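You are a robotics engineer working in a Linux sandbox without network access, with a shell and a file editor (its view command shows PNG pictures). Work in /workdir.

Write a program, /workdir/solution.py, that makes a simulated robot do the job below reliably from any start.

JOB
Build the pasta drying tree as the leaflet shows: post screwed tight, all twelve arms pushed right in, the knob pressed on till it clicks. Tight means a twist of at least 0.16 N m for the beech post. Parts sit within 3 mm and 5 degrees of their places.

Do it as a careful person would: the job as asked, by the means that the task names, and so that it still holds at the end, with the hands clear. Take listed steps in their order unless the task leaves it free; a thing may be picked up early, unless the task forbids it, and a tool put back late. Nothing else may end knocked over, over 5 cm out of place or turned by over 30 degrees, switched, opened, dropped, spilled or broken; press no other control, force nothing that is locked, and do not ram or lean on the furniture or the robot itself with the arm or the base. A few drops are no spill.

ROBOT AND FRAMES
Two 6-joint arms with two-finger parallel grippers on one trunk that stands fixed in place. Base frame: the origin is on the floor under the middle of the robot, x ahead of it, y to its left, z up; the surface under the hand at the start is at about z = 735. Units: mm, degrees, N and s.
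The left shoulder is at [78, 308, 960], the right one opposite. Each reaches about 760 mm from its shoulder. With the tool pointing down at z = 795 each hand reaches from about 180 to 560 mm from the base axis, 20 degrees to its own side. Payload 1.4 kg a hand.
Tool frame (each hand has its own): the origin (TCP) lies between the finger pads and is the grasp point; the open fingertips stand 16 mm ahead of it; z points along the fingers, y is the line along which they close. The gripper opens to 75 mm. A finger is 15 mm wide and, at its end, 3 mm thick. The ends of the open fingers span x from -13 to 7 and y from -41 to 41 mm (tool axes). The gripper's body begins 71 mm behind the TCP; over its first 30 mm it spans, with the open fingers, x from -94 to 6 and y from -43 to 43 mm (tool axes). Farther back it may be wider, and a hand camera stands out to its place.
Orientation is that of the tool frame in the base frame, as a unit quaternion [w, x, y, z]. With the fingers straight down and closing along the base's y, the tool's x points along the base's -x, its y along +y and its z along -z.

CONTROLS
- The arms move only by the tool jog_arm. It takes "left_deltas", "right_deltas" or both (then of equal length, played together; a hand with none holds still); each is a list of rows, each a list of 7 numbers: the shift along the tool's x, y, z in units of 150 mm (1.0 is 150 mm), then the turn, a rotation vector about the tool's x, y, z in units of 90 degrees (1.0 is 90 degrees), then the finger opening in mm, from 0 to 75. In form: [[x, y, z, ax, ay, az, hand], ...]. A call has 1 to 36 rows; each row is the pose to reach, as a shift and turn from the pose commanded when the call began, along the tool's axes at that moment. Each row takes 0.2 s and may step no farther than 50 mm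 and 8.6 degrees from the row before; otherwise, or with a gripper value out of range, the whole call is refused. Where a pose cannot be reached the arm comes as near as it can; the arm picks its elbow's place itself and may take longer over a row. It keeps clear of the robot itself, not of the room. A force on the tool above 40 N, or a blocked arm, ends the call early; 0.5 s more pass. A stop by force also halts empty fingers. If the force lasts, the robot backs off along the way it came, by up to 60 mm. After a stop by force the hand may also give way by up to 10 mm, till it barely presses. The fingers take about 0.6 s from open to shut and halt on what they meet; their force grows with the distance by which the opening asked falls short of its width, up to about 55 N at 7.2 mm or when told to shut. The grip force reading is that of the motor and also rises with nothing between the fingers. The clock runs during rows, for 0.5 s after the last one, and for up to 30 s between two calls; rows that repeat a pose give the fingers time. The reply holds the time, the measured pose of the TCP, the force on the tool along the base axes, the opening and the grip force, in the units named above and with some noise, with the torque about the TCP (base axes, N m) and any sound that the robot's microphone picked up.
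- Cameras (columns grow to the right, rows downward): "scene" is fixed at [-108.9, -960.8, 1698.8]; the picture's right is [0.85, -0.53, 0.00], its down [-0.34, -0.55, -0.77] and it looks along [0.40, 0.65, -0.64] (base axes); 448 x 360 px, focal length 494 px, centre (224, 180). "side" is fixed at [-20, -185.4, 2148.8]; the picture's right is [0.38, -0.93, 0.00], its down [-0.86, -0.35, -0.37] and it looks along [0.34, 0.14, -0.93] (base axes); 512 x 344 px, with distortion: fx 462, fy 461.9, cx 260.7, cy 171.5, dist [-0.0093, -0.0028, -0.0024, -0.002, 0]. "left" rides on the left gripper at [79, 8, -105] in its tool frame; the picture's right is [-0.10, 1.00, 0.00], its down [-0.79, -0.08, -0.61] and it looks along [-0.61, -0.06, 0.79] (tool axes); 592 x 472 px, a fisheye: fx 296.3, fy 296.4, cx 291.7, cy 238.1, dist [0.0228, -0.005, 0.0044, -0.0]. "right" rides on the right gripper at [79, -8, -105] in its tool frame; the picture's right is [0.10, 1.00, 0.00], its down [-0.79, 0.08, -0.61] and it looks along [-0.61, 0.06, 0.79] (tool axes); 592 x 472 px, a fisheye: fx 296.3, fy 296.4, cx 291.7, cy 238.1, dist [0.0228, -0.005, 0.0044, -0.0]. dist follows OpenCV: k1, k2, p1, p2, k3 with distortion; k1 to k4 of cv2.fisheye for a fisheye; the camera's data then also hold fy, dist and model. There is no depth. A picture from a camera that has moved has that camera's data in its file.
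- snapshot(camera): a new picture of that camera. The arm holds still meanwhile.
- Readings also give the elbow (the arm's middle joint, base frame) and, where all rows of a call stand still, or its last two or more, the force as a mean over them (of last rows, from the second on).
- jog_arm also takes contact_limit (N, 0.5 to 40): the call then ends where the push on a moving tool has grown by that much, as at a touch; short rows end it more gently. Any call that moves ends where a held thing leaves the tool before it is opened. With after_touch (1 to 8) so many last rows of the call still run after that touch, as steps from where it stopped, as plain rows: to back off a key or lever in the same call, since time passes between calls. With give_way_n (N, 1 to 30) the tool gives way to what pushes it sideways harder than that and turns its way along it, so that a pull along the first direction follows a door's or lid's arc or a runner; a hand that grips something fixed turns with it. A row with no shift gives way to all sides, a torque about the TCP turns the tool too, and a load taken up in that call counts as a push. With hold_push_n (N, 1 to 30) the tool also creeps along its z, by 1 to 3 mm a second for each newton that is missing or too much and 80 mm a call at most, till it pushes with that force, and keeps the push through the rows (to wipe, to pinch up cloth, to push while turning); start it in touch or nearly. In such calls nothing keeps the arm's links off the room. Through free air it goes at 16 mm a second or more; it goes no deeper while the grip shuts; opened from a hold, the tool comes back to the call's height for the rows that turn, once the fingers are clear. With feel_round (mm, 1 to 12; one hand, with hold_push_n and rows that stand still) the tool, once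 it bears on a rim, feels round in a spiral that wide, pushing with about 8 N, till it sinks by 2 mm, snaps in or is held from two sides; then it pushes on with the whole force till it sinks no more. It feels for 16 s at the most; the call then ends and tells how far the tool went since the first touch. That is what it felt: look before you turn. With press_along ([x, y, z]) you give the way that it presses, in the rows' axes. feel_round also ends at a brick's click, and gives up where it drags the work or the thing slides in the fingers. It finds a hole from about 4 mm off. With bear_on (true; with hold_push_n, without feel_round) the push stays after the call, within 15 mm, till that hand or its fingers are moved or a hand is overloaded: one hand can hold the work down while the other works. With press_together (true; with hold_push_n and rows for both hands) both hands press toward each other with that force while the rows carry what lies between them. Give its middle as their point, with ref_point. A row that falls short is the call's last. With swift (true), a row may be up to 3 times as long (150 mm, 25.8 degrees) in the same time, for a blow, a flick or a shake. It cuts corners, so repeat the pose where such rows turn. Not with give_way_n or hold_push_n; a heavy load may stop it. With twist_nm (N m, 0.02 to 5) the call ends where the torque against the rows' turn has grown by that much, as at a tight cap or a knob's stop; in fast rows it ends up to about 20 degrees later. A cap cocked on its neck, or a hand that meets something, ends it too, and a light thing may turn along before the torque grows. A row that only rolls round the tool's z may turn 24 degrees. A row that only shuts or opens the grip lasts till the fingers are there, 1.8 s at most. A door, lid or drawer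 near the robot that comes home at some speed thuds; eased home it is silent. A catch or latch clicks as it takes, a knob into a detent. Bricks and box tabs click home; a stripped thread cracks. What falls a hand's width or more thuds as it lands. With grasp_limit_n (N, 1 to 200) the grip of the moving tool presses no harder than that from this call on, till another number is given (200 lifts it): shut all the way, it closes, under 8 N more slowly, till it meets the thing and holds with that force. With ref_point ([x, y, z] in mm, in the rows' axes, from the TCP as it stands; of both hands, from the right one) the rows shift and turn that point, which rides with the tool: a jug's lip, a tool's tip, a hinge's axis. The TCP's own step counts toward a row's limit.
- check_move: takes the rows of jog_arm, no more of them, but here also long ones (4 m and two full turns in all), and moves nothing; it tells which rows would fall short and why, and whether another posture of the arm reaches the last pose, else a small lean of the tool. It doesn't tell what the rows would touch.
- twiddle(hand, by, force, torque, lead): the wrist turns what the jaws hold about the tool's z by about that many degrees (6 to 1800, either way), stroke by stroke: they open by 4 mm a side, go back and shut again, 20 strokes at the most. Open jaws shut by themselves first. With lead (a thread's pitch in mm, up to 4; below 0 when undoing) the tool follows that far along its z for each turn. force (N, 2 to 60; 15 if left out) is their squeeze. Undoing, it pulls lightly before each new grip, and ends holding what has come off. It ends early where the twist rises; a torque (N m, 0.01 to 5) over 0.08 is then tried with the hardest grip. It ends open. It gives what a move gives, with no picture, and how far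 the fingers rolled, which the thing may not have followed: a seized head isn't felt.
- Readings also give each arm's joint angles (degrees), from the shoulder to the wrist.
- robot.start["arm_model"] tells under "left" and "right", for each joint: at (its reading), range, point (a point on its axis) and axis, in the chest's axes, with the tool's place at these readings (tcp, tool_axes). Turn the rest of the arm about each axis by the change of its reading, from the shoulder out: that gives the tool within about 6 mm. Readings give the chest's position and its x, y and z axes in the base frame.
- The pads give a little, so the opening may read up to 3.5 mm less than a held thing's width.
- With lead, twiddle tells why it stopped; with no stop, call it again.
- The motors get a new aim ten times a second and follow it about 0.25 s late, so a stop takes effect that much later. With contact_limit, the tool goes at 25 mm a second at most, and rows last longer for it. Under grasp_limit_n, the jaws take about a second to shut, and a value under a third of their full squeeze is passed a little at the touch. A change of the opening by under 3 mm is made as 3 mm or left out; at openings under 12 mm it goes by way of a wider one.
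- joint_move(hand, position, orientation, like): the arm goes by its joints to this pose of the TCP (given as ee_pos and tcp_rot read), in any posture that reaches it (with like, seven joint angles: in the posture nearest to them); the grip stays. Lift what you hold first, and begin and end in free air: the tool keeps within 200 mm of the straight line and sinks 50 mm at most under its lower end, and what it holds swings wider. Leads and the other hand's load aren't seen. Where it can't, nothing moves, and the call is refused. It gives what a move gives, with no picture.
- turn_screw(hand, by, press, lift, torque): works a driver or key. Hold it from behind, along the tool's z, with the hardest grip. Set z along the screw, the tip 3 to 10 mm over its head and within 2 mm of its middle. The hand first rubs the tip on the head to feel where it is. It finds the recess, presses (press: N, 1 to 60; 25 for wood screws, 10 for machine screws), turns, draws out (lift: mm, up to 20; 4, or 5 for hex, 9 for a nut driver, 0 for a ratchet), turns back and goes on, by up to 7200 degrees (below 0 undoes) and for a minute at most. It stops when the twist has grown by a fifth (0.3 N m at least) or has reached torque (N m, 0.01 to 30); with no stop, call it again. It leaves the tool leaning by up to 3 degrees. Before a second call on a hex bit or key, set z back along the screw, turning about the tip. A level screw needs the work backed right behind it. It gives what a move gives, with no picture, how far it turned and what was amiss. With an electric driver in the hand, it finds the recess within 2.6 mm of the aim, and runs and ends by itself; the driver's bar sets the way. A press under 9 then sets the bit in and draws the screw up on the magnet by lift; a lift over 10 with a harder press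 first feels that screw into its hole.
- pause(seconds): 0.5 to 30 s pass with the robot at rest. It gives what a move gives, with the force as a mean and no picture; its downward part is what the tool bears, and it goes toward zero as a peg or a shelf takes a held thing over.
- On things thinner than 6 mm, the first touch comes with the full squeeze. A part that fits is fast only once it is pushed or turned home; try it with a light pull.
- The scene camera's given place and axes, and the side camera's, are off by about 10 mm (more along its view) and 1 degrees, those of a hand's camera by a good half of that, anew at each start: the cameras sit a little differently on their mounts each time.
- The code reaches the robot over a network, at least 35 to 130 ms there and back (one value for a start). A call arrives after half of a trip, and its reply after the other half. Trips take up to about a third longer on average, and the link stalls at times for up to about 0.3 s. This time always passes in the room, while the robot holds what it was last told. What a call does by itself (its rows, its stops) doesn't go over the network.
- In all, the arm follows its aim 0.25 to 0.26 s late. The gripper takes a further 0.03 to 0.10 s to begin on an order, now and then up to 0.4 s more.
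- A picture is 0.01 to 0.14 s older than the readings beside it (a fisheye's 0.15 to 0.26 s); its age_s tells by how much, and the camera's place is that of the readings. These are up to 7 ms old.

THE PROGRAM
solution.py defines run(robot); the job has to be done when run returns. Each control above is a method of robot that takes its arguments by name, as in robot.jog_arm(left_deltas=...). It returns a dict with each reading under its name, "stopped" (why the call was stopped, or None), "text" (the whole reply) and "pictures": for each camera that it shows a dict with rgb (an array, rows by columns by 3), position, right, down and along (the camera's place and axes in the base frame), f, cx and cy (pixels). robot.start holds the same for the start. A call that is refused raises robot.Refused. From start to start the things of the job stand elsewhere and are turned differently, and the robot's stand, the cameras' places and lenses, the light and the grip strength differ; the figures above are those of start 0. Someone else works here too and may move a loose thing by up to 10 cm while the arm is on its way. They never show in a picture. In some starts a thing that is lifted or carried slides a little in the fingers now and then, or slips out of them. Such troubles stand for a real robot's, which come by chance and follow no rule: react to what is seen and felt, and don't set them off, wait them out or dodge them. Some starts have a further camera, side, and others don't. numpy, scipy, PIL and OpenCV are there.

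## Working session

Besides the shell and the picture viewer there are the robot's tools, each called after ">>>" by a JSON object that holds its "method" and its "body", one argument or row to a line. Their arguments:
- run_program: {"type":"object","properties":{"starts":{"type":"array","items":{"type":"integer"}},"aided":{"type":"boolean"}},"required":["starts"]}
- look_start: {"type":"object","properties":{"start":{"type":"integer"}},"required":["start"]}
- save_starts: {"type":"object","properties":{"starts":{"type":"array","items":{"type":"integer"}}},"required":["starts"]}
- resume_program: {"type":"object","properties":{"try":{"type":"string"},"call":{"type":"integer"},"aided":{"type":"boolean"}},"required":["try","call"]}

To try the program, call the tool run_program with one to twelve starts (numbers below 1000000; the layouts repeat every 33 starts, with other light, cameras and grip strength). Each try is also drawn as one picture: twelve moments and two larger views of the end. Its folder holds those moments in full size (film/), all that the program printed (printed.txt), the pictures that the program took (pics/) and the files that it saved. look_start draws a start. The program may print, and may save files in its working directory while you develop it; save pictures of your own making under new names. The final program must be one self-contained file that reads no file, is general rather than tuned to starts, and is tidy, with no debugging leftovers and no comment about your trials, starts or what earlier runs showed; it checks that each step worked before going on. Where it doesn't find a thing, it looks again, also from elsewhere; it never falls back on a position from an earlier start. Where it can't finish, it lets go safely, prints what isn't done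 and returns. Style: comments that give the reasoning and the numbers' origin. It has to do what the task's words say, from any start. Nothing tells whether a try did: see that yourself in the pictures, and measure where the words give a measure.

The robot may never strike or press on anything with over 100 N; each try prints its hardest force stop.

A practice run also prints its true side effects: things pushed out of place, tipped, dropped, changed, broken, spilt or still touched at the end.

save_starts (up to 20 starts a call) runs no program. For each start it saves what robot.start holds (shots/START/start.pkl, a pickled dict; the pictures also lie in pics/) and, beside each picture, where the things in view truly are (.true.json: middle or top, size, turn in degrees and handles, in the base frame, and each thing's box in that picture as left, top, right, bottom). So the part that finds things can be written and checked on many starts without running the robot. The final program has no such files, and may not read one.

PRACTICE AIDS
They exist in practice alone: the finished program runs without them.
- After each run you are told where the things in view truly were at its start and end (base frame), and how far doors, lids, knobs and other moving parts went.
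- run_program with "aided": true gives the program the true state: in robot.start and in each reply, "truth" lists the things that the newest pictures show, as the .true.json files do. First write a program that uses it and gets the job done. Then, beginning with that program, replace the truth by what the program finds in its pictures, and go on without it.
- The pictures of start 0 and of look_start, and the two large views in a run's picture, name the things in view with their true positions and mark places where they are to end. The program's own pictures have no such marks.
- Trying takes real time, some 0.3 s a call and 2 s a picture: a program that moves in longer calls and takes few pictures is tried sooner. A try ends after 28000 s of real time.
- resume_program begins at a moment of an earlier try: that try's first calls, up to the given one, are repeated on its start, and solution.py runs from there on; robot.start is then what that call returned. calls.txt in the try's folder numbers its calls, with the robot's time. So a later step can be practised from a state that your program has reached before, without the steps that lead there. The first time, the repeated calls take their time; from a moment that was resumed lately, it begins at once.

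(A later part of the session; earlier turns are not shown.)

```bash
cd /workdir; cat > ee.py <<'E'
import sys,re
rows={}; 
def flush():
    for a in 'lr':
        if a in rows: print('   ',a,' | '.join(rows[a]))
    rows.clear()
for l in open(f'runs/{sys.argv[1]}/dbg.txt'):
    l=re.sub(r' +',' ',l).replace('[ ','[').replace(' ]',']')
    m=re.match(r'\[(\d+)\] E (\w+) ([lr]) (\[.*?\]) F \[(.*?)\] T \[(.*?)\] tilt (\S+)',l)
    if m: rows.setdefault(m[3],[]).append(f'{m[2]} {m[4]}'+(f' F{m[5].split()[2]}' if m[2]!='crept' else ''))
    elif re.match(r'\[\d+\] E ',l):
        if 'trial' in l or 'mishap' in l: flush()
        print(l.strip(),end=' ' if 'trial' in l else '\n')
flush()
E
python3 ee.py 019_start17
```

```text
[177] E ---- trial s [0. 0.] [183] E tree [379.76 26.82 759.17] 18.48
    l crept [-1. -0.7 3.1] | at5 [0.6 0.3 -3.6] F2.2 | at10 [0.4 0.2 -10.6] F1.2 | at15 [0.6 -0.2 -14.4] F-0.2
    r crept [-0.2 -0.6 4.2] | at5 [1.4 -0.9 -0.9] F4.7 | at10 [1.4 -0.9 -0.9] F4.8 | at15 [1.4 -0.7 -0.9] F3.5
[195] E ---- trial s [0. 0.] [204] E tree [379.79 26.86 758.81] 18.54
    l crept [0.1 -0.2 4.3] | at5 [1.3 0.7 -3.8] F2.5 | at10 [0.5 -0.1 -10.3] F1.6 | at15 [0.4 0.5 -13.7] F2.3
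    r crept [0. -0.6 3.7] | at5 [-0.1 1. -2.6] F1.8 | at10 [-0.8 1. -10.8] F0.9 | at15 [-0.5 1.3 -15.6] F0.1
[214] E ---- trial s [-1.5 0.] [220] E tree [380.04 26.86 758.52] 18.99
    l crept [-1.6 -0.3 3.] | at5 [-0.3 -0.3 -4.] F1.8 | at10 [-0.6 -0. -8.5] F0.1 | at15 [0.7 0.1 -14.6] F7.4
    r crept [-1.4 0.2 3.7] | at5 [-1.4 1. -4.6] F0.8 | at10 [-1. 0.9 -10.2] F0.5 | at15 [-0.7 0.8 -15.2] F0.3
[229] E ---- trial s [1.5 0.] [235] E tree [380.02 26.43 758.44] 17.36
    l crept [1.6 0.5 3.5] | at5 [4.2 -0. 1.2] F8.2 | at10 [4.2 -0. 1.2] F8.2 | at15 [4.2 -0. 1.2] F8.2
    r crept [1.8 0.1 4.] | at5 [4.1 -1. 0.2] F4.2 | at10 [4.1 -1. 0.2] F4.2 | at15 [4.1 -1. 0.2] F4.2
[243] E ---- trial s [0. 1.5] [252] E tree [379.69 26.82 758.38] 18.37
    l crept [0.6 1.4 4.] | at5 [2.2 1.2 0.5] F6.7 | at10 [2.2 1.2 0.5] F6.7 | at15 [2.2 1.2 0.5] F6.7
    r crept [0.4 1.5 3.8] | at5 [0.2 0.6 -1.4] F3.2 | at10 [0.2 0.6 -1.4] F3.2 | at15 [0.2 0.6 -1.4] F3.2
[261] E ---- trial s [0. -1.5] [270] E tree [379.66 27.27 758.29] 17.93
    l crept [-0.1 -1.6 3.4] | at5 [0.8 -0.1 -4.3] F2.4 | at10 [0.6 0.5 -9.2] F1.9 | at15 [0.6 0.5 -14.6] F2.7
    r crept [-0.1 -0.7 4.] | at5 [2.4 -2.6 0.] F3.6 | at10 [2.8 -2.7 0.] F3.6 | at15 [2.9 -2.6 0.1] F2.6
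[282] E ---- trial s [0. 0.] [291] E tree [379.71 27.15 758.36] 18.75
    l crept [-0.2 -0.5 4.4] | at5 [3.6 0.5 0.6] F6.1 | at10 [3.6 0.5 0.6] F6.1 | at15 [3.6 0.5 0.6] F6.1
    r crept [0. 0.1 3.8] | at5 [2.5 -0.6 0.1] F2. | at10 [2.5 -0.6 0.1] F2. | at15 [2.5 -0.6 0.1] F2.
[299] E ---- trial s [-2.7 0.] [308] E tree [379.56 27.19 758.37] 17.75
    l crept [-2.1 -0.1 4.7] | at5 [-0.5 0.7 -1.1] F2.4 | at10 [-0.5 0.7 -1.2] F1.5 | at15 [-0.4 0.6 -1.2] F2.5
    r crept [-2.2 -0.3 4.5] | at5 [-2.2 0.9 -1.6] F1.5 | at10 [-1.6 1.2 -11.1] F1.9 | at15 [-0.8 1.3 -16.1] F1.5
[317] E ---- trial s [2.7 0.] [326] E tree [379.38 27.06 758.43] 17.61
    l crept [2.6 0.1 3.9] | at5 [6.7 0.6 2.6] F4. | at10 [6.7 0.6 2.6] F4. | at15 [6.7 0.6 2.6] F4.
    r crept [3.2 0.7 4.3] | at5 [6.1 -1.1 0.1] F5. | at10 [6.1 -1.1 0.1] F5. | at15 [6.1 -1.1 0.1] F5.
[334] E ---- trial s [0. 2.7] [343] E tree [379.45 27.07 758.44] 18.29
    l crept [0.5 2.3 3.8] | at5 [4.2 3.6 2.3] F5.8 | at10 [4.2 3.6 2.3] F5.8 | at15 [4.2 3.6 2.3] F5.8
    r crept [0.2 3. 4.7] | at5 [1.2 0.8 -1.5] F4.1 | at10 [1.2 0.8 -1.5] F4.1 | at15 [1.2 0.8 -1.5] F4.1
[351] E ---- trial s [0. -2.7] [360] E tree [379.59 26.87 758.51] 17.95
    l crept [0.1 -3.2 3.8] | at5 [3.7 -2.7 2.] F7.3 | at10 [3.7 -2.7 2.] F7.3 | at15 [3.7 -2.7 2.] F7.3
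    r crept [0.5 -2.5 3.8] | at5 [3.5 -5.2 0.2] F2.6 | at10 [3.5 -5.2 0.2] F2.6 | at15 [3.5 -5.2 0.2] F2.6
[368] E ---- trial s [0. 0.] [377] E tree [379.62 27.15 758.57] 18.05
    l crept [0.2 -0.3 4.8] | at5 [1. 0. -3.] F1.2 | at10 [0.7 0.5 -10.2] F2.7 | at15 [0.7 0.5 -13.9] F3.6
    r crept [-0.2 0.5 4.7] | at5 [1.8 -0.3 0.] F3.9 | at10 [1.8 -0.3 -0.2] F4. | at15 [1.8 -0.2 -0.2] F4.1
[385] E ---- trial f [0. 0.] [394] E tree [379.73 27.13 758.51] 17.4
    l crept [-0.1 0.2 4.7] | at5 [-0.2 -0. -5.7] F1.8 | felt [0.4 -0.7 -6.8] F-1. | at10 [0.6 -0.4 -8.2] F2.3 | at15 [0.3 0.2 -13.4] F0.7
    r crept [-0. -0.3 3.9] | at5 [1. 0.7 -1.6] F2.8 | felt [1.5 1.7 -3.9] F-1. | at10 [0.8 1.4 -7.] F1.8 | at15 [1. 1.2 -13.3] F2.3
[404] E ---- trial f [-2.7 0.] [410] E tree [379.58 27.48 758.44] 18.42
    l crept [-2.3 -0.1 4.3] | at5 [-0.4 0.4 -1.8] F3. | felt [-4.6 -0.7 -5.9] F-0.8 | at10 [-2.4 0. -9.6] F3.3 | at15 [-0. 0.1 -14.2] F4.5
    r crept [-2.4 -0.2 4.] | at5 [-2.1 1.2 -2.2] F1.2 | felt [-1.9 1.9 -3.9] F-0.4 | at10 [-1.7 1.5 -8.6] F0.3 | at15 [-0.8 1.4 -14.9] F0.7
[420] E ---- trial f [2.7 0.] [426] E tree [379.95 27.24 758.38] 18.62
    l crept [2.8 -0.7 3.8] | at5 [8.3 -0.3 2.6] F6.3 | felt [4.1 6.2 2.8] F0.9 | at10 [4.1 6.2 2.8] F1.5 | at15 [4.1 6.2 2.8] F1.5
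    r crept [3.5 -0.7 3.9] | at5 [5.9 -1.3 0.2] F3.4 | felt [2.8 1.2 -1.7] F0.6 | at10 [2.9 1.7 -4.6] F2. | at15 [2.9 1.7 -4.6] F2.
[438] E ---- trial f [0. 2.7] [447] E tree [379.78 27.6 758.35] 17.53
    l crept [-0.4 2.9 3.4] | at5 [5.1 3.6 2.1] F5.2 | felt [1.2 4.4 2.3] F0.7 | at10 [1.2 4.4 2.3] F0. | at15 [1.2 4.4 2.3] F0.2
    r crept [0.2 2.2 4.3] | at5 [0.5 2. -2.9] F0.1 | felt [0.8 2.2 -4.4] F0.1 | at10 [0.5 1.6 -9.1] F0.4 | at15 [0.7 1.7 -11.8] F1.4
[456] E ---- trial f [0. -2.7] [465] E tree [379.89 27.71 758.44] 17.88
    l crept [0.1 -2.4 4.] | at5 [2.5 -3.3 1.7] F5.1 | felt [-3. -1.1 -6.1] F-1.3 | at10 [-0.3 0.2 -7.3] F4.5 | at15 [0.5 -0.2 -14.5] F3.4
    r crept [0.4 -3. 4.1] | at5 [-0.5 -2.5 0.2] F4.1 | felt [2.1 1. -2.4] F-0.2 | at10 [2.1 0.6 -5.5] F1.1 | at15 [2.1 0.6 -5.7] F1.4
[477] E ---- trial s [0. 0.] [478] E mishap the dowel slipped out of the left hand
```

```bash
cd /workdir && grep -a -A9 "E ---- trial" runs/019_start17/dbg.txt | grep -a "trial\|dowel n=" | grep -av TRUTH | sed -E 's/ +/ /g; s/ n=[0-9]+//; s/res=[0-9.]+//' | awk '/trial/{print; c=0; next} c++<3' | cut -c1-120 | tail -62
```

```text
[177] E ---- trial s [0. 0.]
[179] see l dowel share=0.59 m=1  [ 0.06 0.34 -0.41 0.26 0.08 0.12 0.03] held off [-0.6 3.7 -0.2]
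[180] see r dowel share=0.88 m=1  [-0.01 -0.02 -0.19 -0.09 -0.03 0.02 0.04] held off [ 0.3 -3.1 1.3]
[195] E ---- trial s [0. 0.]
[197] see l dowel share=0.95 m=2  [ 0.22 0.17 -0.24 -0.07 0.13 0.01 -0.05] held off [ 1.1 3.4 -1.2]
[198] see r dowel share=0.88 m=23  [ 0.4 -0.07 0.5 -0.24 -0.43 0.09 0.13] held off [-3.1 -1.5 -0.4]
[214] E ---- trial s [-1.5 0. ]
[216] see l dowel share=0.47 m=4  [-0.08 0.8 -0.76 0.06 0.01 0.08 0.04] held off [-0.3 3.6 -0.3]
[217] see r dowel share=0.96 m=1  [-0.21 -0.05 0.55 0.28 0.1 0.11 0.01] held off [ 0.1 -2.3 0.5]
[229] E ---- trial s [1.5 0. ]
[231] see l dowel share=0.57 m=2  [-0.03 0.45 -0.48 0.05 0.01 0.08 0.03] held off [-0.6 3.9 -0.8]
[232] see r dowel share=0.92 m=0  [ 0. -0.1 0.07 0.04 0.02 0. 0.02] held off [ 0.5 -2.8 0.2]
[243] E ---- trial s [0. 1.5]
[245] see l dowel share=0.91 m=55  [ 0.57 -0.15 0.79 0.61 -0.96 -0.16 0.23] held off [ 0.6 1.6 -2.6]
[245] see l dowel share=0.98 m=1  [ 2.18 1.64 4.04 1.66 -2.42 0.1 0.02] held off [ 1.4 2.4 -1.4]
[246] see r dowel share=0.98 m=1  [ 0.15 0.01 -0.07 -0.04 -0.07 0.02 0.02] held off [-1.4 -2. -0.9]
[261] E ---- trial s [ 0. -1.5]
[263] see l dowel share=0.98 m=13  [ 0.34 -0. 0.66 0.32 -0.49 -0.06 0.11] held off [ 1. 1.8 -1.8]
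[264] see r dowel share=0.97 m=8  [ 0.11 -0.05 0.55 -0.15 -0.23 0.01 0.09] held off [-1.7 -2.5 -0.2]
[282] E ---- trial s [0. 0.]
[284] see l dowel share=0.95 m=1  [ 0.11 0.1 -0.03 -0.05 0.07 -0.01 0.01] held off [ 1.7 2.4 -1.5]
[285] see r dowel share=0.93 m=0  [-0.04 0.1 -0. 0.02 0.03 0.02 0.05] held off [-2.5 -2.5 -0.4]
[299] E ---- trial s [-2.7 0. ]
[301] see l dowel share=0.90 m=33  [ 0.4 0.01 1.17 0.56 -0.82 -0.09 0.2 ] held off [ 0.8 2.7 -2. ]
[301] see l dowel share=0.95 m=1  [ 1.14 0.99 3.33 1.2 -1.74 0.08 0.04] held off [ 1.2 3.2 -1.2]
[302] see r dowel share=0.96 m=0  [ 0.05 0.07 -0.05 0. 0. 0.03 0.05] held off [-2. -2.1 -0.7]
[317] E ---- trial s [2.7 0. ]
[319] see l dowel share=0.93 m=1  [ 0.02 0.04 0.36 0.07 -0.11 -0. 0.08] held off [ 0.8 2.9 -1.4]
[320] see r dowel share=0.95 m=1  [ 0.06 0. 0.12 -0.04 -0.07 0.01 0.04] held off [-2.2 -2.5 -0.7]
[334] E ---- trial s [0. 2.7]
[336] see l dowel share=0.95 m=1  [ 0.15 0.12 0.29 0.11 -0.16 0. 0.06] held off [ 0.6 3. -1.4]
[337] see r dowel share=0.98 m=0  [ 0. 0.05 0.02 -0.01 -0.01 0.01 0.03] held off [-1.9 -1.7 -1. ]
[351] E ---- trial s [ 0. -2.7]
[353] see l dowel share=0.95 m=1  [ 0.1 0.03 0.22 0.07 -0.11 -0. 0.05] held off [ 1.5 2.2 -1.9]
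[354] see r dowel share=0.93 m=11  [ 0.02 0.04 0.65 -0.16 -0.25 0.03 0.14] held off [-1.8 -2.4 -1.3]
[368] E ---- trial s [0. 0.]
[370] see l dowel share=0.95 m=5  [ 0.2 0.07 0.61 0.24 -0.36 -0.02 0.1 ] held off [ 0.6 2.6 -1.7]
[371] see r dowel share=0.92 m=0  [-0.13 0.1 0.1 -0.01 -0.01 0.01 0.06] held off [-1.6 -2.3 -0.7]
[385] E ---- trial f [0. 0.]
[387] see l dowel share=0.97 m=0  [ 0.09 0.07 0.1 0.01 -0.02 -0.01 0.04] held off [ 1. 3.4 -1.9]
[388] see r dowel share=0.74 m=21  [ 0.1 0.21 0.28 -0.25 -0.34 0.12 0.19] held off [-2.2 -2.1 -1.7]
[388] see r dowel share=0.95 m=1  [ 0.97 -0.58 2.13 -0.82 -1.21 0.01 0.05] held off [-1.7 -2.5 -1.1]
[404] E ---- trial f [-2.7 0. ]
[406] see l dowel share=0.74 m=0  [-0.12 0.02 0.32 -0.17 -0.06 -0.08 0.05] held off [-0.5 3.8 -0.1]
[407] see r dowel share=0.88 m=7  [-0.59 -0.58 1.87 0.86 0.29 0.34 0.08] held off [ 0.3 -1.5 0.8]
[420] E ---- trial f [2.7 0. ]
[422] see l dowel share=0.76 m=1  [ 0.37 -0.1 -0.72 0.38 0.13 0.17 -0.03] held off [-0.8 2.8 -0.6]
[423] see r dowel share=0.97 m=0  [ 0.05 0.01 -0.13 -0.01 0.02 -0.02 0.03] held off [ 0.4 -2.3 0.1]
[438] E ---- trial f [0. 2.7]
[440] see l dowel share=0.58 m=75  [-1.02 -1.01 0.77 0.54 -0.82 -0.16 0.23] held off [-0.1 1.7 -4.1]
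[440] see l dowel share=0.98 m=3  [ 2.3 1.9 7.43 2.76 -4.03 0.17 0.03] held off [ 1.8 3.1 -2.1]
[441] see r dowel share=0.74 m=14  [-0.17 0.47 -0.39 -0.2 -0.19 0.12 0.12] held off [-2.5 -1.5 -2.3]
[456] E ---- trial f [ 0. -2.7]
[458] see l dowel share=0.93 m=39  [-0.07 -0.3 1.57 0.67 -0.92 -0.12 0.15] held off [ 0.4 1.8 -2.5]
[458] see l dowel share=0.90 m=1  [ 1.07 0.91 4.35 1.59 -2.32 0.1 0.02] held off [ 1.1 2.4 -1.8]
[458] see l dowel share=0.90 m=0  [ 1.09 0.93 4.43 1.61 -2.35 0.1 0.01] held off [ 1.1 2.4 -1.7]
[477] E ---- trial s [0. 0.]
```

```bash
cd /workdir && python3 - <<'E'
from sub import sub
s=open('src/p6_arms.py').read()
a=s.index('    def creep(self, arms, aside):'); b=s.index('    def press_home(self):')
new='''    def advance(self, arms, depth, aside, pace=3):
        self.glide({arm: self.aim(arm, depth, aside) for arm in arms}, pace, relative=True)
        [self.depth(arm) for arm in arms]  #D

    def creep(self, arms, aside):
        """Takes the tips to just before their holes.

        Friction leaves a hand about 1 mm off, anew after each move; so it moves till it reads right.
        """
        for depth in (-8, -5, -4, -4, -4, -4, -4):
            self.advance(arms, depth, aside, GENTLE)
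            arms = [arm for arm in arms if depth < -4
                    or norm(self.tip(arm, *self.held(arm))[:2] - aside * [1, arm.side]) > 0.7]

    def enter(self, arms, aside):
        """Slides the dowels into their holes in short steps, each aimed anew, so that they do not wedge.

        One that meets the post instead circles once, backed by the other, and is then drawn back.
        """
        def back_up():
            self.bear(self.seats([arm for arm in self.arms if self.held(arm)[0].fast], HOLE_DEPTH), [0, 3])

        back_up()
        self.creep(arms, aside)
        dbg("crept")  #D
        self.advance(arms, 6, aside)
        for again in range(2):
            if again and arms:
                back_up()
                self.play(self.feel({arm: (self.aim(arm, self.depth(arm), aside), -self.mouth(arm)[:3, 2])
                                     for arm in arms}, 0, 5))
                dbg("felt")  #D
                [self.depth(arm) for arm in arms]  #D
            for reached, depth in ((1, 11), (4, 16)):
                self.advance([arm for arm in arms if self.depth(arm) > reached], depth, AGAINST_SAG / 2)
            for arm in arms:                    # by what yields, a blocked one reads up to 7 mm deep
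                self.held(arm)[0].fast = self.depth(arm) > 10
            arms = [arm for arm in arms if not self.held(arm)[0].fast]
        dbg("entered")  #D
        self.glide({arm: self.aim(arm, -15) for arm in arms})

'''
open('src/p6_arms.py','w').write(s[:a]+new+s[b:])
sub(6,'''    def aim(self, arm, depth):
        """The tool's pose with its dowel so deep in the hole."""
        return backed(self.mouth(arm), depth) @ inv(self.held(arm)[0].pose)''','''    def aim(self, arm, depth, aside=(0, 0)):
        """The tool's pose with its dowel so deep in the hole, and so far down and towards the robot."""
        return self.mouth(arm) @ frame(p=[aside[0], arm.side * aside[1], -depth]) @ inv(self.held(arm)[0].pose)''')
sub(6,"arm.reading_for(shifted(self.aim(arm, -45), -3 * Z))","arm.reading_for(self.aim(arm, -45, (3, 0)))")
sub(6,'''                # A little high, as a touch drags the tip down; later aside, lest one error repeat itself.
                self.enter(outside, [-0.5, 0] + 1.3 * (again > 1) * heading(90 * again)[:2])''','''                # Later tries aim aside, lest one error repeat itself.
                self.enter(outside, AGAINST_SAG + 1.3 * (again > 1) * heading(90 * again)[:2])''')
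sub(5,"END_FOR_END = ","AGAINST_SAG = np.array([-1.8, -0.6])            # aimed high and far: a touch drags a tip down and nearer\nEND_FOR_END = ")
sub(6,'''        dbg("tip", arm.name, self.tip(arm, self.held(arm)[0]))  #D
        return -self.tip''','''        return -self.tip''')
sub(6,"        [self.depth(arm) for arm in arms]  #D\n\n    def creep","        [dbg('tip', arm.name, self.tip(arm, self.held(arm)[0]), depth) for arm in arms]  #D\n\n    def creep")
sub(6,'''                dbg("felt")  #D
                [self.depth(arm) for arm in arms]  #D''','''                [dbg('tip', arm.name, self.tip(arm, self.held(arm)[0]), 'felt') for arm in arms]  #D''')
sub(6,'''            self.bear(seats, [8, 3, 3])''','''            dbg('pressed', depths)  #D
            self.bear(seats, [8, 3, 3])''')
E
cat > ent.py <<'E'
import sys,re,numpy as np
for d in sys.argv[1:]:
    if d=='-s': continue
    L=open(f'runs/{d}/dbg.txt').read().split('\n'); print('==',d); tot=[0,0,0]; seen=set()
    for i,l in enumerate(L):
        m=re.match(r'\[(\d+)\] CHECKPOINT lined(\d)',l)
        if m:
            T={'left':[],'right':[]}; j=i+1; P=[]
            while j<len(L) and not re.search(r' see |CHECKPOINT|MISHAP',L[j]):
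                t=re.match(r'\[\d+\] tip (\w+) \[(.*?)\] (\S+)',L[j])
                if t: T[t[1]].append((t[3],np.array(t[2].split(),float)))
                t=re.match(r'\[\d+\] pressed \[(.*?)\]',L[j])
                if t: P.append('/'.join(f'{float(x):.0f}' for x in t[1].split()))
                j+=1
            out=f'{m[1]:>4} L{m[2]}'; bad=False
            for a,v in T.items():
                c=[x for k,x in v if k[0]=='-']; e=[(k,x) for k,x in v if k[0]!='-']
                s=(f'{len(c)}x({c[-1][0]:+.1f},{c[-1][1]:+.1f}) ({e[0][1][0]:+.1f},{e[0][1][1]:+.1f}) '+' '.join(('f' if k=='felt' else '')+f'{-x[2]:.1f}' for k,x in e)) if c and e else 'in'
                out+=f' {a[0]}: {s:<50}'; bad|='f' in s
                if c and e: tot[0 if 'f' not in s else 1 if -e[-1][1][2]>10 else 2]+=1
            if bad or '-s' not in sys.argv or len(P)>2: print(out,*P)
        if 'MISHAP' in l: print('   MISHAP',l[:8])
    print('   straight, felt, failed',tot)
E
python3 build.py && ./hs.sh 0 3 22
```

```text
3 route(-2, '') 552 pics 118 cpu 6.9
times [414, 552, 426]
```

>>> {"method": "run_program", "body": {
  "starts": [34,43,16,18,55,56,30,20,25,41,27,17],
  "aided": true
}}

```text
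start 34: the program ran to its end; ended at 523 s after 323 calls; force stops 0; side effects: none; picture: runs/020_start34/film.png
truly, at the start (base frame, mm): marble foot middle [568.0, -23.0, 752.0], turned 178.0 degrees; dowel arm middle [550.0, 400.0, 757.0], turned 0.0 degrees; dowel arm middle [550.0, 362.0, 757.0], turned 0.0 degrees; dowel arm middle [550.0, 324.0, 757.0], turned 0.0 degrees; dowel arm middle [550.0, 286.0, 757.0], turned 0.0 degrees; dowel arm middle [550.0, 248.0, 757.0], turned 0.0 degrees; dowel arm middle [550.0, 210.0, 757.0], turned 0.0 degrees; dowel arm middle [550.0, -210.0, 757.0], turned 0.0 degrees; dowel arm middle [550.0, -248.0, 757.0], turned 0.0 degrees; dowel arm middle [550.0, -286.0, 757.0], turned 0.0 degrees; dowel arm middle [550.0, -324.0, 757.0], turned 0.0 degrees; dowel arm middle [550.0, -362.0, 757.0], turned 0.0 degrees; dowel arm middle [550.0, -400.0, 757.0], turned 0.0 degrees; beech post middle [384.0, 99.0, 768.0], turned -45.0 degrees; red top knob middle [417.0, -95.0, 751.0], turned 121.0 degrees; arm holder middle [550.0, 305.0, 746.0], turned -90.0 degrees
truly, at the end (base frame, mm): marble foot middle [387.0, 7.0, 752.0], turned -113.0 degrees; dowel arm middle [364.0, 82.0, 976.0], turned -73.0 degrees; dowel arm middle [408.0, 83.0, 952.0], turned -105.0 degrees; dowel arm middle [443.0, 63.0, 928.0], turned -135.0 degrees; dowel arm middle [464.0, 28.0, 904.0], turned -164.0 degrees; dowel arm middle [465.0, -11.0, 880.0], turned 167.0 degrees; dowel arm middle [447.0, -46.0, 856.0], turned 139.0 degrees; dowel arm middle [331.0, 62.0, 856.0], turned -45.0 degrees; dowel arm middle [310.0, 26.0, 880.0], turned -14.0 degrees; dowel arm middle [311.0, -16.0, 904.0], turned 16.0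 degrees; dowel arm middle [333.0, -51.0, 928.0], turned 46.0 degrees; dowel arm middle [370.0, -71.0, 953.0], turned 77.0 degrees; dowel arm middle [410.0, -69.0, 977.0], turned 107.0 degrees; beech post middle [387.0, 7.0, 884.0], turned -43.0 degrees; red top knob middle [387.0, 7.0, 1022.0], turned -105.0 degrees; post holder middle [390.0, 150.0, 746.0], turned -90.0 degrees
The tree is built.

start 43: the program ran to its end; ended at 699 s after 412 calls; force stops 0; side effects: none; picture: runs/020_start43/film.png
truly, at the start (base frame, mm): marble foot middle [599.0, 165.0, 752.0], turned -52.0 degrees; dowel arm middle [556.0, 533.0, 757.0], turned -10.0 degrees; dowel arm middle [549.0, 496.0, 757.0], turned -10.0 degrees; dowel arm middle [543.0, 458.0, 757.0], turned -10.0 degrees; dowel arm middle [537.0, 421.0, 757.0], turned -10.0 degrees; dowel arm middle [530.0, 383.0, 757.0], turned -10.0 degrees; dowel arm middle [526.0, 346.0, 757.0], turned -10.0 degrees; dowel arm middle [493.0, -47.0, 757.0], turned 3.0 degrees; dowel arm middle [496.0, -85.0, 757.0], turned 3.0 degrees; dowel arm middle [498.0, -123.0, 757.0], turned 3.0 degrees; dowel arm middle [500.0, -161.0, 757.0], turned 3.0 degrees; dowel arm middle [502.0, -199.0, 757.0], turned 3.0 degrees; dowel arm middle [505.0, -237.0, 757.0], turned 3.0 degrees; beech post middle [434.0, 298.0, 757.0], turned 6.0 degrees; red top knob middle [349.0, 34.0, 751.0], turned -126.0 degrees; post holder middle [356.0, 313.0, 746.0], turned -100.0 degrees
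truly, at the end (base frame, mm): marble foot middle [375.0, 101.0, 752.0], turned -117.0 degrees; dowel arm middle [351.0, 176.0, 977.0], turned -72.0 degrees; dowel arm middle [396.0, 177.0, 952.0], turned -105.0 degrees; dowel arm middle [431.0, 157.0, 928.0], turned -135.0 degrees; dowel arm middle [452.0, 122.0, 904.0], turned -165.0 degrees; dowel arm middle [452.0, 82.0, 880.0], turned 166.0 degrees; dowel arm middle [435.0, 48.0, 856.0], turned 139.0 degrees; dowel arm middle [399.0, 25.0, 977.0], turned 107.0 degrees; dowel arm middle [318.0, 156.0, 856.0], turned -44.0 degrees; dowel arm middle [298.0, 120.0, 880.0], turned -14.0 degrees; dowel arm middle [299.0, 77.0, 904.0], turned 17.0 degrees; dowel arm middle [322.0, 42.0, 928.0], turned 48.0 degrees; dowel arm middle [358.0, 24.0, 953.0], turned 77.0 degrees; beech post middle [375.0, 101.0, 884.0], turned 137.0 degrees; red top knob middle [375.0, 101.0, 1022.0], turned 118.0 degrees; post holder middle [356.0, 313.0, 746.0], turned -100.0 degrees
The tree is built.

start 16: the program ran to its end; ended at 543 s after 328 calls; force stops 0; side effects: none; picture: runs/020_start16/film.png
truly, at the start (base frame, mm): marble foot middle [476.0, -109.0, 752.0], turned 7.0 degrees; dowel arm middle [529.0, 294.0, 757.0], turned -23.0 degrees; dowel arm middle [514.0, 259.0, 757.0], turned -23.0 degrees; dowel arm middle [499.0, 224.0, 757.0], turned -23.0 degrees; dowel arm middle [485.0, 189.0, 757.0], turned -23.0 degrees; dowel arm middle [470.0, 154.0, 757.0], turned -23.0 degrees; dowel arm middle [456.0, 119.0, 757.0], turned -23.0 degrees; dowel arm middle [398.0, -345.0, 757.0], turned -10.0 degrees; dowel arm middle [391.0, -382.0, 757.0], turned -10.0 degrees; dowel arm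 middle [385.0, -420.0, 757.0], turned -10.0 degrees; dowel arm middle [379.0, -457.0, 757.0], turned -10.0 degrees; dowel arm middle [373.0, -495.0, 757.0], turned -10.0 degrees; dowel arm middle [366.0, -532.0, 757.0], turned -10.0 degrees; beech post middle [337.0, 103.0, 767.0], turned -5.0 degrees; red top knob middle [465.0, -245.0, 751.0], turned 109.0 degrees; arm holder middle [382.0, -438.0, 746.0], turned -100.0 degrees
truly, at the end (base frame, mm): marble foot middle [370.0, -61.0, 752.0], turned 74.0 degrees; dowel arm middle [347.0, 15.0, 977.0], turned -73.0 degrees; dowel arm middle [389.0, 16.0, 953.0], turned -105.0 degrees; dowel arm middle [425.0, -5.0, 928.0], turned -135.0 degrees; dowel arm middle [446.0, -40.0, 904.0], turned -165.0 degrees; dowel arm middle [447.0, -78.0, 880.0], turned 167.0 degrees; dowel arm middle [429.0, -114.0, 856.0], turned 139.0 degrees; dowel arm middle [313.0, -5.0, 856.0], turned -45.0 degrees; dowel arm middle [292.0, -42.0, 880.0], turned -14.0 degrees; dowel arm middle [293.0, -84.0, 904.0], turned 16.0 degrees; dowel arm middle [315.0, -119.0, 928.0], turned 47.0 degrees; dowel arm middle [351.0, -138.0, 952.0], turned 76.0 degrees; dowel arm middle [393.0, -137.0, 977.0], turned 107.0 degrees; beech post middle [370.0, -61.0, 884.0], turned -43.0 degrees; red top knob middle [370.0, -61.0, 1022.0], turned 108.0 degrees; arm holder middle [379.0, -440.0, 746.0], turned -99.0 degrees
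The tree is built.

start 18: the program ran to its end; ended at 579 s after 338 calls; force stops 0; side effects: none; picture: runs/020_start18/film.png
truly, at the start (base frame, mm): marble foot middle [535.0, -108.0, 752.0], turned -167.0 degrees; dowel arm middle [401.0, 361.0, 757.0], turned -1.0 degrees; dowel arm middle [400.0, 323.0, 757.0], turned -1.0 degrees; dowel arm middle [399.0, 285.0, 757.0], turned -1.0 degrees; dowel arm middle [398.0, 247.0, 757.0], turned -1.0 degrees; dowel arm middle [397.0, 209.0, 757.0], turned -1.0 degrees; dowel arm middle [396.0, 171.0, 757.0], turned -1.0 degrees; dowel arm middle [508.0, -285.0, 757.0], turned -24.0 degrees; dowel arm middle [493.0, -320.0, 757.0], turned -24.0 degrees; dowel arm middle [477.0, -355.0, 757.0], turned -24.0 degrees; dowel arm middle [462.0, -390.0, 757.0], turned -24.0 degrees; dowel arm middle [447.0, -424.0, 757.0], turned -24.0 degrees; dowel arm middle [431.0, -459.0, 757.0], turned -24.0 degrees; beech post middle [385.0, 66.0, 872.0], turned -86.0 degrees; red top knob middle [320.0, -114.0, 751.0], turned 173.0 degrees; arm holder middle [399.0, 266.0, 746.0], turned -91.0 degrees
truly, at the end (base frame, mm): marble foot middle [398.0, -53.0, 752.0], turned -10.0 degrees; dowel arm middle [373.0, 22.0, 977.0], turned -72.0 degrees; dowel arm middle [417.0, 24.0, 953.0], turned -104.0 degrees; dowel arm middle [454.0, 3.0, 928.0], turned -135.0 degrees; dowel arm middle [475.0, -33.0, 904.0], turned -165.0 degrees; dowel arm middle [475.0, -72.0, 880.0], turned 166.0 degrees; dowel arm middle [457.0, -107.0, 856.0], turned 138.0 degrees; dowel arm middle [341.0, 2.0, 856.0], turned -44.0 degrees; dowel arm middle [320.0, -35.0, 880.0], turned -14.0 degrees; dowel arm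 middle [322.0, -76.0, 904.0], turned 17.0 degrees; dowel arm middle [343.0, -111.0, 928.0], turned 46.0 degrees; dowel arm middle [380.0, -131.0, 953.0], turned 77.0 degrees; dowel arm middle [420.0, -130.0, 977.0], turned 106.0 degrees; beech post middle [398.0, -53.0, 884.0], turned -43.0 degrees; red top knob middle [398.0, -53.0, 1022.0], turned 101.0 degrees; arm holder middle [470.0, -372.0, 746.0], turned -114.0 degrees
The tree is built.

start 55: the program ran to its end; ended at 536 s after 335 calls; force stops 0; side effects: none; picture: runs/020_start55/film.png
truly, at the start (base frame, mm): marble foot middle [476.0, -67.0, 752.0], turned 82.0 degrees; dowel arm middle [485.0, 307.0, 757.0], turned 16.0 degrees; dowel arm middle [495.0, 270.0, 757.0], turned 16.0 degrees; dowel arm middle [506.0, 234.0, 757.0], turned 16.0 degrees; dowel arm middle [516.0, 197.0, 757.0], turned 16.0 degrees; dowel arm middle [526.0, 161.0, 757.0], turned 16.0 degrees; dowel arm middle [536.0, 124.0, 757.0], turned 16.0 degrees; dowel arm middle [435.0, -285.0, 757.0], turned 9.0 degrees; dowel arm middle [441.0, -323.0, 757.0], turned 9.0 degrees; dowel arm middle [447.0, -360.0, 757.0], turned 9.0 degrees; dowel arm middle [453.0, -398.0, 757.0], turned 9.0 degrees; dowel arm middle [459.0, -435.0, 757.0], turned 9.0 degrees; dowel arm middle [465.0, -473.0, 757.0], turned 9.0 degrees; beech post middle [280.0, -74.0, 768.0], turned -163.0 degrees; red top knob middle [439.0, -210.0, 751.0], turned -110.0 degrees; arm holder middle [450.0, -379.0, 746.0], turned -81.0 degrees
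truly, at the end (base frame, mm): marble foot middle [446.0, -71.0, 752.0], turned 160.0 degrees; dowel arm middle [421.0, 4.0, 977.0], turned -72.0 degrees; dowel arm middle [465.0, 6.0, 953.0], turned -105.0 degrees; dowel arm middle [502.0, -15.0, 928.0], turned -135.0 degrees; dowel arm middle [522.0, -51.0, 904.0], turned -165.0 degrees; dowel arm middle [523.0, -91.0, 880.0], turned 165.0 degrees; dowel arm middle [504.0, -125.0, 856.0], turned 137.0 degrees; dowel arm middle [388.0, -16.0, 856.0], turned -44.0 degrees; dowel arm middle [368.0, -52.0, 880.0], turned -14.0 degrees; dowel arm middle [369.0, -94.0, 904.0], turned 16.0 degrees; dowel arm middle [391.0, -129.0, 928.0], turned 47.0 degrees; dowel arm middle [427.0, -148.0, 953.0], turned 76.0 degrees; dowel arm middle [468.0, -147.0, 977.0], turned 107.0 degrees; beech post middle [446.0, -71.0, 884.0], turned -43.0 degrees; red top knob middle [446.0, -71.0, 1022.0], turned -41.0 degrees; arm holder middle [450.0, -378.0, 746.0], turned -81.0 degrees
The tree is built.

start 56: the program ran to its end; ended at 578 s after 355 calls; force stops 0; side effects: none; picture: runs/020_start56/film.png
truly, at the start (base frame, mm): marble foot middle [475.0, -70.0, 752.0], turned 134.0 degrees; dowel arm middle [437.0, 276.0, 757.0], turned -2.0 degrees; dowel arm middle [436.0, 238.0, 757.0], turned -2.0 degrees; dowel arm middle [435.0, 201.0, 757.0], turned -2.0 degrees; dowel arm middle [434.0, 163.0, 757.0], turned -2.0 degrees; dowel arm middle [433.0, 125.0, 757.0], turned -2.0 degrees; dowel arm middle [432.0, 87.0, 757.0], turned -2.0 degrees; dowel arm middle [394.0, -233.0, 757.0], turned 0.0 degrees; dowel arm middle [394.0, -271.0, 757.0], turned 0.0 degrees; dowel arm middle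 [394.0, -309.0, 757.0], turned 0.0 degrees; dowel arm middle [394.0, -347.0, 757.0], turned 0.0 degrees; dowel arm middle [395.0, -385.0, 757.0], turned 0.0 degrees; dowel arm middle [395.0, -423.0, 757.0], turned 0.0 degrees; beech post middle [345.0, 41.0, 757.0], turned 19.0 degrees; red top knob middle [316.0, -140.0, 751.0], turned 31.0 degrees; arm holder middle [394.0, -328.0, 746.0], turned -90.0 degrees
truly, at the end (base frame, mm): marble foot middle [399.0, -64.0, 752.0], turned 137.0 degrees; dowel arm middle [376.0, 12.0, 977.0], turned -73.0 degrees; dowel arm middle [418.0, 13.0, 953.0], turned -105.0 degrees; dowel arm middle [478.0, -44.0, 904.0], turned -167.0 degrees; dowel arm middle [476.0, -83.0, 880.0], turned 166.0 degrees; dowel arm middle [454.0, -7.0, 928.0], turned -135.0 degrees; dowel arm middle [458.0, -117.0, 856.0], turned 138.0 degrees; dowel arm middle [341.0, -9.0, 856.0], turned -44.0 degrees; dowel arm middle [321.0, -44.0, 880.0], turned -14.0 degrees; dowel arm middle [322.0, -86.0, 904.0], turned 16.0 degrees; dowel arm middle [344.0, -122.0, 928.0], turned 47.0 degrees; dowel arm middle [379.0, -141.0, 953.0], turned 76.0 degrees; dowel arm middle [421.0, -140.0, 977.0], turned 106.0 degrees; beech post middle [399.0, -64.0, 884.0], turned 136.0 degrees; red top knob middle [399.0, -64.0, 1022.0], turned -20.0 degrees; arm holder middle [395.0, -330.0, 746.0], turned -90.0 degrees
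Trouble: the post's holes were not found.
The tree is built.

start 30: the program ran to its end; ended at 843 s after 465 calls; force stops 0; side effects: none; picture: runs/020_start30/film.png
truly, at the start (base frame, mm): marble foot middle [324.0, 87.0, 752.0], turned -13.0 degrees; dowel arm middle [604.0, 504.0, 757.0], turned -17.0 degrees; dowel arm middle [593.0, 468.0, 757.0], turned -17.0 degrees; dowel arm middle [582.0, 432.0, 757.0], turned -17.0 degrees; dowel arm middle [570.0, 395.0, 757.0], turned -17.0 degrees; dowel arm middle [559.0, 359.0, 757.0], turned -17.0 degrees; dowel arm middle [547.0, 323.0, 757.0], turned -17.0 degrees; dowel arm middle [456.0, -133.0, 757.0], turned -9.0 degrees; dowel arm middle [450.0, -171.0, 757.0], turned -9.0 degrees; dowel arm middle [444.0, -208.0, 757.0], turned -9.0 degrees; dowel arm middle [437.0, -246.0, 757.0], turned -9.0 degrees; dowel arm middle [431.0, -283.0, 757.0], turned -9.0 degrees; dowel arm middle [425.0, -321.0, 757.0], turned -9.0 degrees; beech post middle [421.0, 303.0, 768.0], turned -64.0 degrees; red top knob middle [501.0, -39.0, 751.0], turned 69.0 degrees; arm holder middle [440.0, -227.0, 746.0], turned -99.0 degrees
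truly, at the end (base frame, mm): marble foot middle [388.0, 101.0, 752.0], turned -66.0 degrees; dowel arm middle [364.0, 176.0, 977.0], turned -72.0 degrees; dowel arm middle [408.0, 177.0, 953.0], turned -105.0 degrees; dowel arm middle [444.0, 157.0, 928.0], turned -135.0 degrees; dowel arm middle [464.0, 122.0, 904.0], turned -165.0 degrees; dowel arm middle [465.0, 83.0, 880.0], turned 167.0 degrees; dowel arm middle [448.0, 48.0, 856.0], turned 139.0 degrees; dowel arm middle [330.0, 156.0, 856.0], turned -44.0 degrees; dowel arm middle [310.0, 119.0, 880.0], turned -13.0 degrees; dowel arm middle [312.0, 77.0, 904.0], turned 17.0 degrees; dowel arm middle [333.0, 43.0, 928.0], turned 47.0 degrees; dowel arm middle [371.0, 23.0, 953.0], turned 78.0 degrees; dowel arm middle [411.0, 25.0, 977.0], turned 107.0 degrees; beech post middle [388.0, 101.0, 884.0], turned 137.0 degrees; red top knob middle [388.0, 101.0, 1022.0], turned -44.0 degrees; post holder middle [376.0, 314.0, 746.0], turned -108.0 degrees
Trouble: the post does not take the thread.
The tree is built.

start 20: the program ran to its end; ended at 570 s after 332 calls; force stops 0; side effects: none; picture: runs/020_start20/film.png
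truly, at the start (base frame, mm): marble foot middle [330.0, 113.0, 752.0], turned -102.0 degrees; dowel arm middle [540.0, 483.0, 757.0], turned -14.0 degrees; dowel arm middle [531.0, 447.0, 757.0], turned -14.0 degrees; dowel arm middle [521.0, 410.0, 757.0], turned -14.0 degrees; dowel arm middle [512.0, 373.0, 757.0], turned -14.0 degrees; dowel arm middle [503.0, 336.0, 757.0], turned -14.0 degrees; dowel arm middle [494.0, 299.0, 757.0], turned -14.0 degrees; dowel arm middle [351.0, -194.0, 757.0], turned 35.0 degrees; dowel arm middle [373.0, -225.0, 757.0], turned 35.0 degrees; dowel arm middle [395.0, -256.0, 757.0], turned 35.0 degrees; dowel arm middle [417.0, -287.0, 757.0], turned 35.0 degrees; dowel arm middle [439.0, -318.0, 757.0], turned 35.0 degrees; dowel arm middle [461.0, -349.0, 757.0], turned 35.0 degrees; beech post middle [391.0, 229.0, 757.0], turned -75.0 degrees; red top knob middle [334.0, -88.0, 751.0], turned -166.0 degrees; post holder middle [322.0, 285.0, 746.0], turned -103.0 degrees
truly, at the end (base frame, mm): marble foot middle [385.0, 81.0, 752.0], turned -156.0 degrees; dowel arm middle [361.0, 156.0, 977.0], turned -73.0 degrees; dowel arm middle [405.0, 157.0, 953.0], turned -105.0 degrees; dowel arm middle [441.0, 137.0, 928.0], turned -136.0 degrees; dowel arm middle [462.0, 102.0, 904.0], turned -165.0 degrees; dowel arm middle [462.0, 63.0, 880.0], turned 167.0 degrees; dowel arm middle [445.0, 28.0, 856.0], turned 139.0 degrees; dowel arm middle [327.0, 136.0, 856.0], turned -44.0 degrees; dowel arm middle [307.0, 100.0, 880.0], turned -14.0 degrees; dowel arm middle [309.0, 58.0, 904.0], turned 17.0 degrees; dowel arm middle [331.0, 23.0, 928.0], turned 47.0 degrees; dowel arm middle [367.0, 4.0, 953.0], turned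 77.0 degrees; dowel arm middle [408.0, 5.0, 977.0], turned 107.0 degrees; beech post middle [385.0, 81.0, 884.0], turned 137.0 degrees; red top knob middle [385.0, 81.0, 1022.0], turned -150.0 degrees; post holder middle [322.0, 285.0, 746.0], turned -103.0 degrees
The tree is built.

start 25: the program ran to its end; ended at 906 s after 543 calls; force stops 0; side effects: pt arm12 is still touched; picture: runs/020_start25/film.png
truly, at the start (base frame, mm): marble foot middle [501.0, -62.0, 752.0], turned 162.0 degrees; dowel arm middle [577.0, 304.0, 757.0], turned -10.0 degrees; dowel arm middle [571.0, 266.0, 757.0], turned -10.0 degrees; dowel arm middle [565.0, 229.0, 757.0], turned -10.0 degrees; dowel arm middle [558.0, 191.0, 757.0], turned -10.0 degrees; dowel arm middle [552.0, 154.0, 757.0], turned -10.0 degrees; dowel arm middle [546.0, 116.0, 757.0], turned -10.0 degrees; dowel arm middle [441.0, -257.0, 757.0], turned 39.0 degrees; dowel arm middle [465.0, -286.0, 757.0], turned 39.0 degrees; dowel arm middle [489.0, -316.0, 757.0], turned 39.0 degrees; dowel arm middle [513.0, -345.0, 757.0], turned 39.0 degrees; dowel arm middle [537.0, -375.0, 757.0], turned 39.0 degrees; dowel arm middle [561.0, -404.0, 757.0], turned 39.0 degrees; beech post middle [294.0, 78.0, 768.0], turned -25.0 degrees; red top knob middle [310.0, -104.0, 751.0], turned -156.0 degrees; arm holder middle [501.0, -331.0, 746.0], turned -51.0 degrees
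truly, at the end (base frame, mm): marble foot middle [368.0, -45.0, 752.0], turned -56.0 degrees; dowel arm middle [421.0, 14.0, 928.0], turned -132.0 degrees; dowel arm middle [365.0, 476.0, 741.0], turned -29.0 degrees; dowel arm middle [444.0, -21.0, 904.0], turned -163.0 degrees; dowel arm middle [447.0, -59.0, 880.0], turned 170.0 degrees; dowel arm middle [386.0, 32.0, 952.0], turned -103.0 degrees; dowel arm middle [430.0, -95.0, 856.0], turned 142.0 degrees; dowel arm middle [309.0, 7.0, 856.0], turned -42.0 degrees; dowel arm middle [290.0, -30.0, 880.0], turned -11.0 degrees; dowel arm middle [293.0, -71.0, 904.0], turned 18.0 degrees; dowel arm middle [315.0, -105.0, 928.0], turned 49.0 degrees; dowel arm middle [354.0, -123.0, 952.0], turned 80.0 degrees; dowel arm middle [418.0, -342.0, 1032.0], turned 68.0 degrees; beech post middle [368.0, -45.0, 884.0], turned -41.0 degrees; red top knob middle [337.0, -376.0, 757.0], turned -122.0 degrees; arm holder middle [504.0, -335.0, 746.0], turned -50.0 degrees
Trouble: the arm sits badly in the left hand.
Trouble: no way to move the dowel.
Trouble: no way to move the dowel.
Trouble: an arm does not go right in.
Trouble: the arm sits badly in the left hand.
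Trouble: the dowel is not where it was.

start 41: the program ran to its end; ended at 1193 s after 635 calls; force stops 0; side effects: none; picture: runs/020_start41/film.png
truly, at the start (base frame, mm): marble foot middle [281.0, 75.0, 752.0], turned 84.0 degrees; dowel arm middle [406.0, 536.0, 757.0], turned 1.0 degrees; dowel arm middle [407.0, 498.0, 757.0], turned 1.0 degrees; dowel arm middle [408.0, 460.0, 757.0], turned 1.0 degrees; dowel arm middle [409.0, 422.0, 757.0], turned 1.0 degrees; dowel arm middle [409.0, 384.0, 757.0], turned 1.0 degrees; dowel arm middle [425.0, 347.0, 757.0], turned 2.0 degrees; dowel arm middle [343.0, -149.0, 757.0], turned 16.0 degrees; dowel arm middle [353.0, -186.0, 757.0], turned 16.0 degrees; dowel arm middle [364.0, -222.0, 757.0], turned 16.0 degrees; dowel arm middle [374.0, -259.0, 757.0], turned 16.0 degrees; dowel arm middle [385.0, -295.0, 757.0], turned 16.0 degrees; dowel arm middle [395.0, -332.0, 757.0], turned 16.0 degrees; beech post middle [322.0, 314.0, 757.0], turned 40.0 degrees; red top knob middle [399.0, -69.0, 751.0], turned 113.0 degrees; post holder middle [250.0, 283.0, 746.0], turned -89.0 degrees
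truly, at the end (base frame, mm): marble foot middle [381.0, 98.0, 752.0], turned -62.0 degrees; dowel arm middle [356.0, 173.0, 977.0], turned -72.0 degrees; dowel arm middle [401.0, 175.0, 952.0], turned -105.0 degrees; dowel arm middle [436.0, 155.0, 928.0], turned -135.0 degrees; dowel arm middle [457.0, 120.0, 904.0], turned -164.0 degrees; dowel arm middle [458.0, 82.0, 880.0], turned 169.0 degrees; dowel arm middle [441.0, 46.0, 856.0], turned 140.0 degrees; dowel arm middle [404.0, 22.0, 977.0], turned -72.0 degrees; dowel arm middle [326.0, 40.0, 928.0], turned 46.0 degrees; dowel arm middle [323.0, 153.0, 856.0], turned -44.0 degrees; dowel arm middle [303.0, 117.0, 880.0], turned -14.0 degrees; dowel arm middle [305.0, 75.0, 904.0], turned 17.0 degrees; dowel arm middle [363.0, 21.0, 953.0], turned 77.0 degrees; beech post middle [381.0, 98.0, 884.0], turned 137.0 degrees; red top knob middle [381.0, 98.0, 1022.0], turned -109.0 degrees; arm holder middle [408.0, 439.0, 746.0], turned -88.0 degrees
Trouble: the knob is not where it was.
Trouble: the post does not get tight.
Trouble: the post does not get tight.
The tree is built.

start 27: the program ran to its end; ended at 570 s after 340 calls; force stops 0; side effects: none; picture: runs/020_start27/film.png
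truly, at the start (base frame, mm): marble foot middle [557.0, 35.0, 752.0], turned 94.0 degrees; dowel arm middle [425.0, 377.0, 757.0], turned 17.0 degrees; dowel arm middle [436.0, 340.0, 757.0], turned 17.0 degrees; dowel arm middle [448.0, 304.0, 757.0], turned 17.0 degrees; dowel arm middle [459.0, 268.0, 757.0], turned 17.0 degrees; dowel arm middle [470.0, 231.0, 757.0], turned 17.0 degrees; dowel arm middle [485.0, 196.0, 757.0], turned 17.0 degrees; dowel arm middle [469.0, -159.0, 757.0], turned -13.0 degrees; dowel arm middle [460.0, -196.0, 757.0], turned -13.0 degrees; dowel arm middle [452.0, -233.0, 757.0], turned -13.0 degrees; dowel arm middle [443.0, -270.0, 757.0], turned -13.0 degrees; dowel arm middle [435.0, -308.0, 757.0], turned -13.0 degrees; dowel arm middle [426.0, -345.0, 757.0], turned -13.0 degrees; beech post middle [397.0, 156.0, 757.0], turned 39.0 degrees; red top knob middle [227.0, -100.0, 751.0], turned -61.0 degrees; post holder middle [346.0, 90.0, 746.0], turned -73.0 degrees
truly, at the end (base frame, mm): marble foot middle [436.0, -13.0, 752.0], turned 107.0 degrees; dowel arm middle [412.0, 63.0, 977.0], turned -72.0 degrees; dowel arm middle [455.0, 64.0, 952.0], turned -105.0 degrees; dowel arm middle [491.0, 44.0, 928.0], turned -135.0 degrees; dowel arm middle [512.0, 9.0, 904.0], turned -165.0 degrees; dowel arm middle [514.0, -29.0, 880.0], turned 168.0 degrees; dowel arm middle [496.0, -65.0, 856.0], turned 140.0 degrees; dowel arm middle [378.0, 42.0, 856.0], turned -44.0 degrees; dowel arm middle [458.0, -89.0, 977.0], turned -74.0 degrees; dowel arm middle [358.0, 5.0, 880.0], turned -13.0 degrees; dowel arm middle [360.0, -36.0, 904.0], turned 17.0 degrees; dowel arm middle [382.0, -71.0, 928.0], turned 47.0 degrees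; dowel arm middle [419.0, -90.0, 953.0], turned 78.0 degrees; beech post middle [436.0, -13.0, 884.0], turned -43.0 degrees; red top knob middle [436.0, -13.0, 1022.0], turned -155.0 degrees; arm holder middle [454.0, 283.0, 746.0], turned -73.0 degrees
The tree is built.

start 17: the program ran to its end; ended at 500 s after 315 calls; force stops 0; side effects: none; picture: runs/020_start17/film.png
truly, at the start (base frame, mm): marble foot middle [527.0, 117.0, 752.0], turned 2.0 degrees; dowel arm middle [523.0, 444.0, 757.0], turned 26.0 degrees; dowel arm middle [539.0, 410.0, 757.0], turned 26.0 degrees; dowel arm middle [556.0, 376.0, 757.0], turned 26.0 degrees; dowel arm middle [573.0, 342.0, 757.0], turned 26.0 degrees; dowel arm middle [590.0, 307.0, 757.0], turned 26.0 degrees; dowel arm middle [606.0, 273.0, 757.0], turned 26.0 degrees; dowel arm middle [445.0, -206.0, 757.0], turned 33.0 degrees; dowel arm middle [466.0, -238.0, 757.0], turned 33.0 degrees; dowel arm middle [487.0, -269.0, 757.0], turned 33.0 degrees; dowel arm middle [508.0, -301.0, 757.0], turned 33.0 degrees; dowel arm middle [529.0, -333.0, 757.0], turned 33.0 degrees; dowel arm middle [550.0, -365.0, 757.0], turned 33.0 degrees; beech post middle [351.0, 216.0, 872.0], turned -109.0 degrees; red top knob middle [437.0, -91.0, 751.0], turned 116.0 degrees; arm holder middle [497.0, -285.0, 746.0], turned -57.0 degrees
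truly, at the end (base frame, mm): marble foot middle [382.0, 26.0, 752.0], turned 67.0 degrees; dowel arm middle [357.0, 102.0, 977.0], turned -72.0 degrees; dowel arm middle [401.0, 103.0, 953.0], turned -104.0 degrees; dowel arm middle [437.0, 83.0, 928.0], turned -135.0 degrees; dowel arm middle [458.0, 49.0, 904.0], turned -164.0 degrees; dowel arm middle [459.0, 10.0, 880.0], turned 168.0 degrees; dowel arm middle [439.0, -29.0, 857.0], turned 136.0 degrees; dowel arm middle [325.0, 82.0, 856.0], turned -45.0 degrees; dowel arm middle [304.0, 45.0, 880.0], turned -13.0 degrees; dowel arm middle [306.0, 3.0, 904.0], turned 17.0 degrees; dowel arm middle [328.0, -32.0, 928.0], turned 47.0 degrees; dowel arm middle [364.0, -51.0, 953.0], turned 77.0 degrees; dowel arm middle [406.0, -49.0, 977.0], turned 108.0 degrees; beech post middle [382.0, 26.0, 884.0], turned -43.0 degrees; red top knob middle [382.0, 26.0, 1022.0], turned -14.0 degrees; post holder middle [349.0, 212.0, 746.0], turned -109.0 degrees
The tree is built.
```

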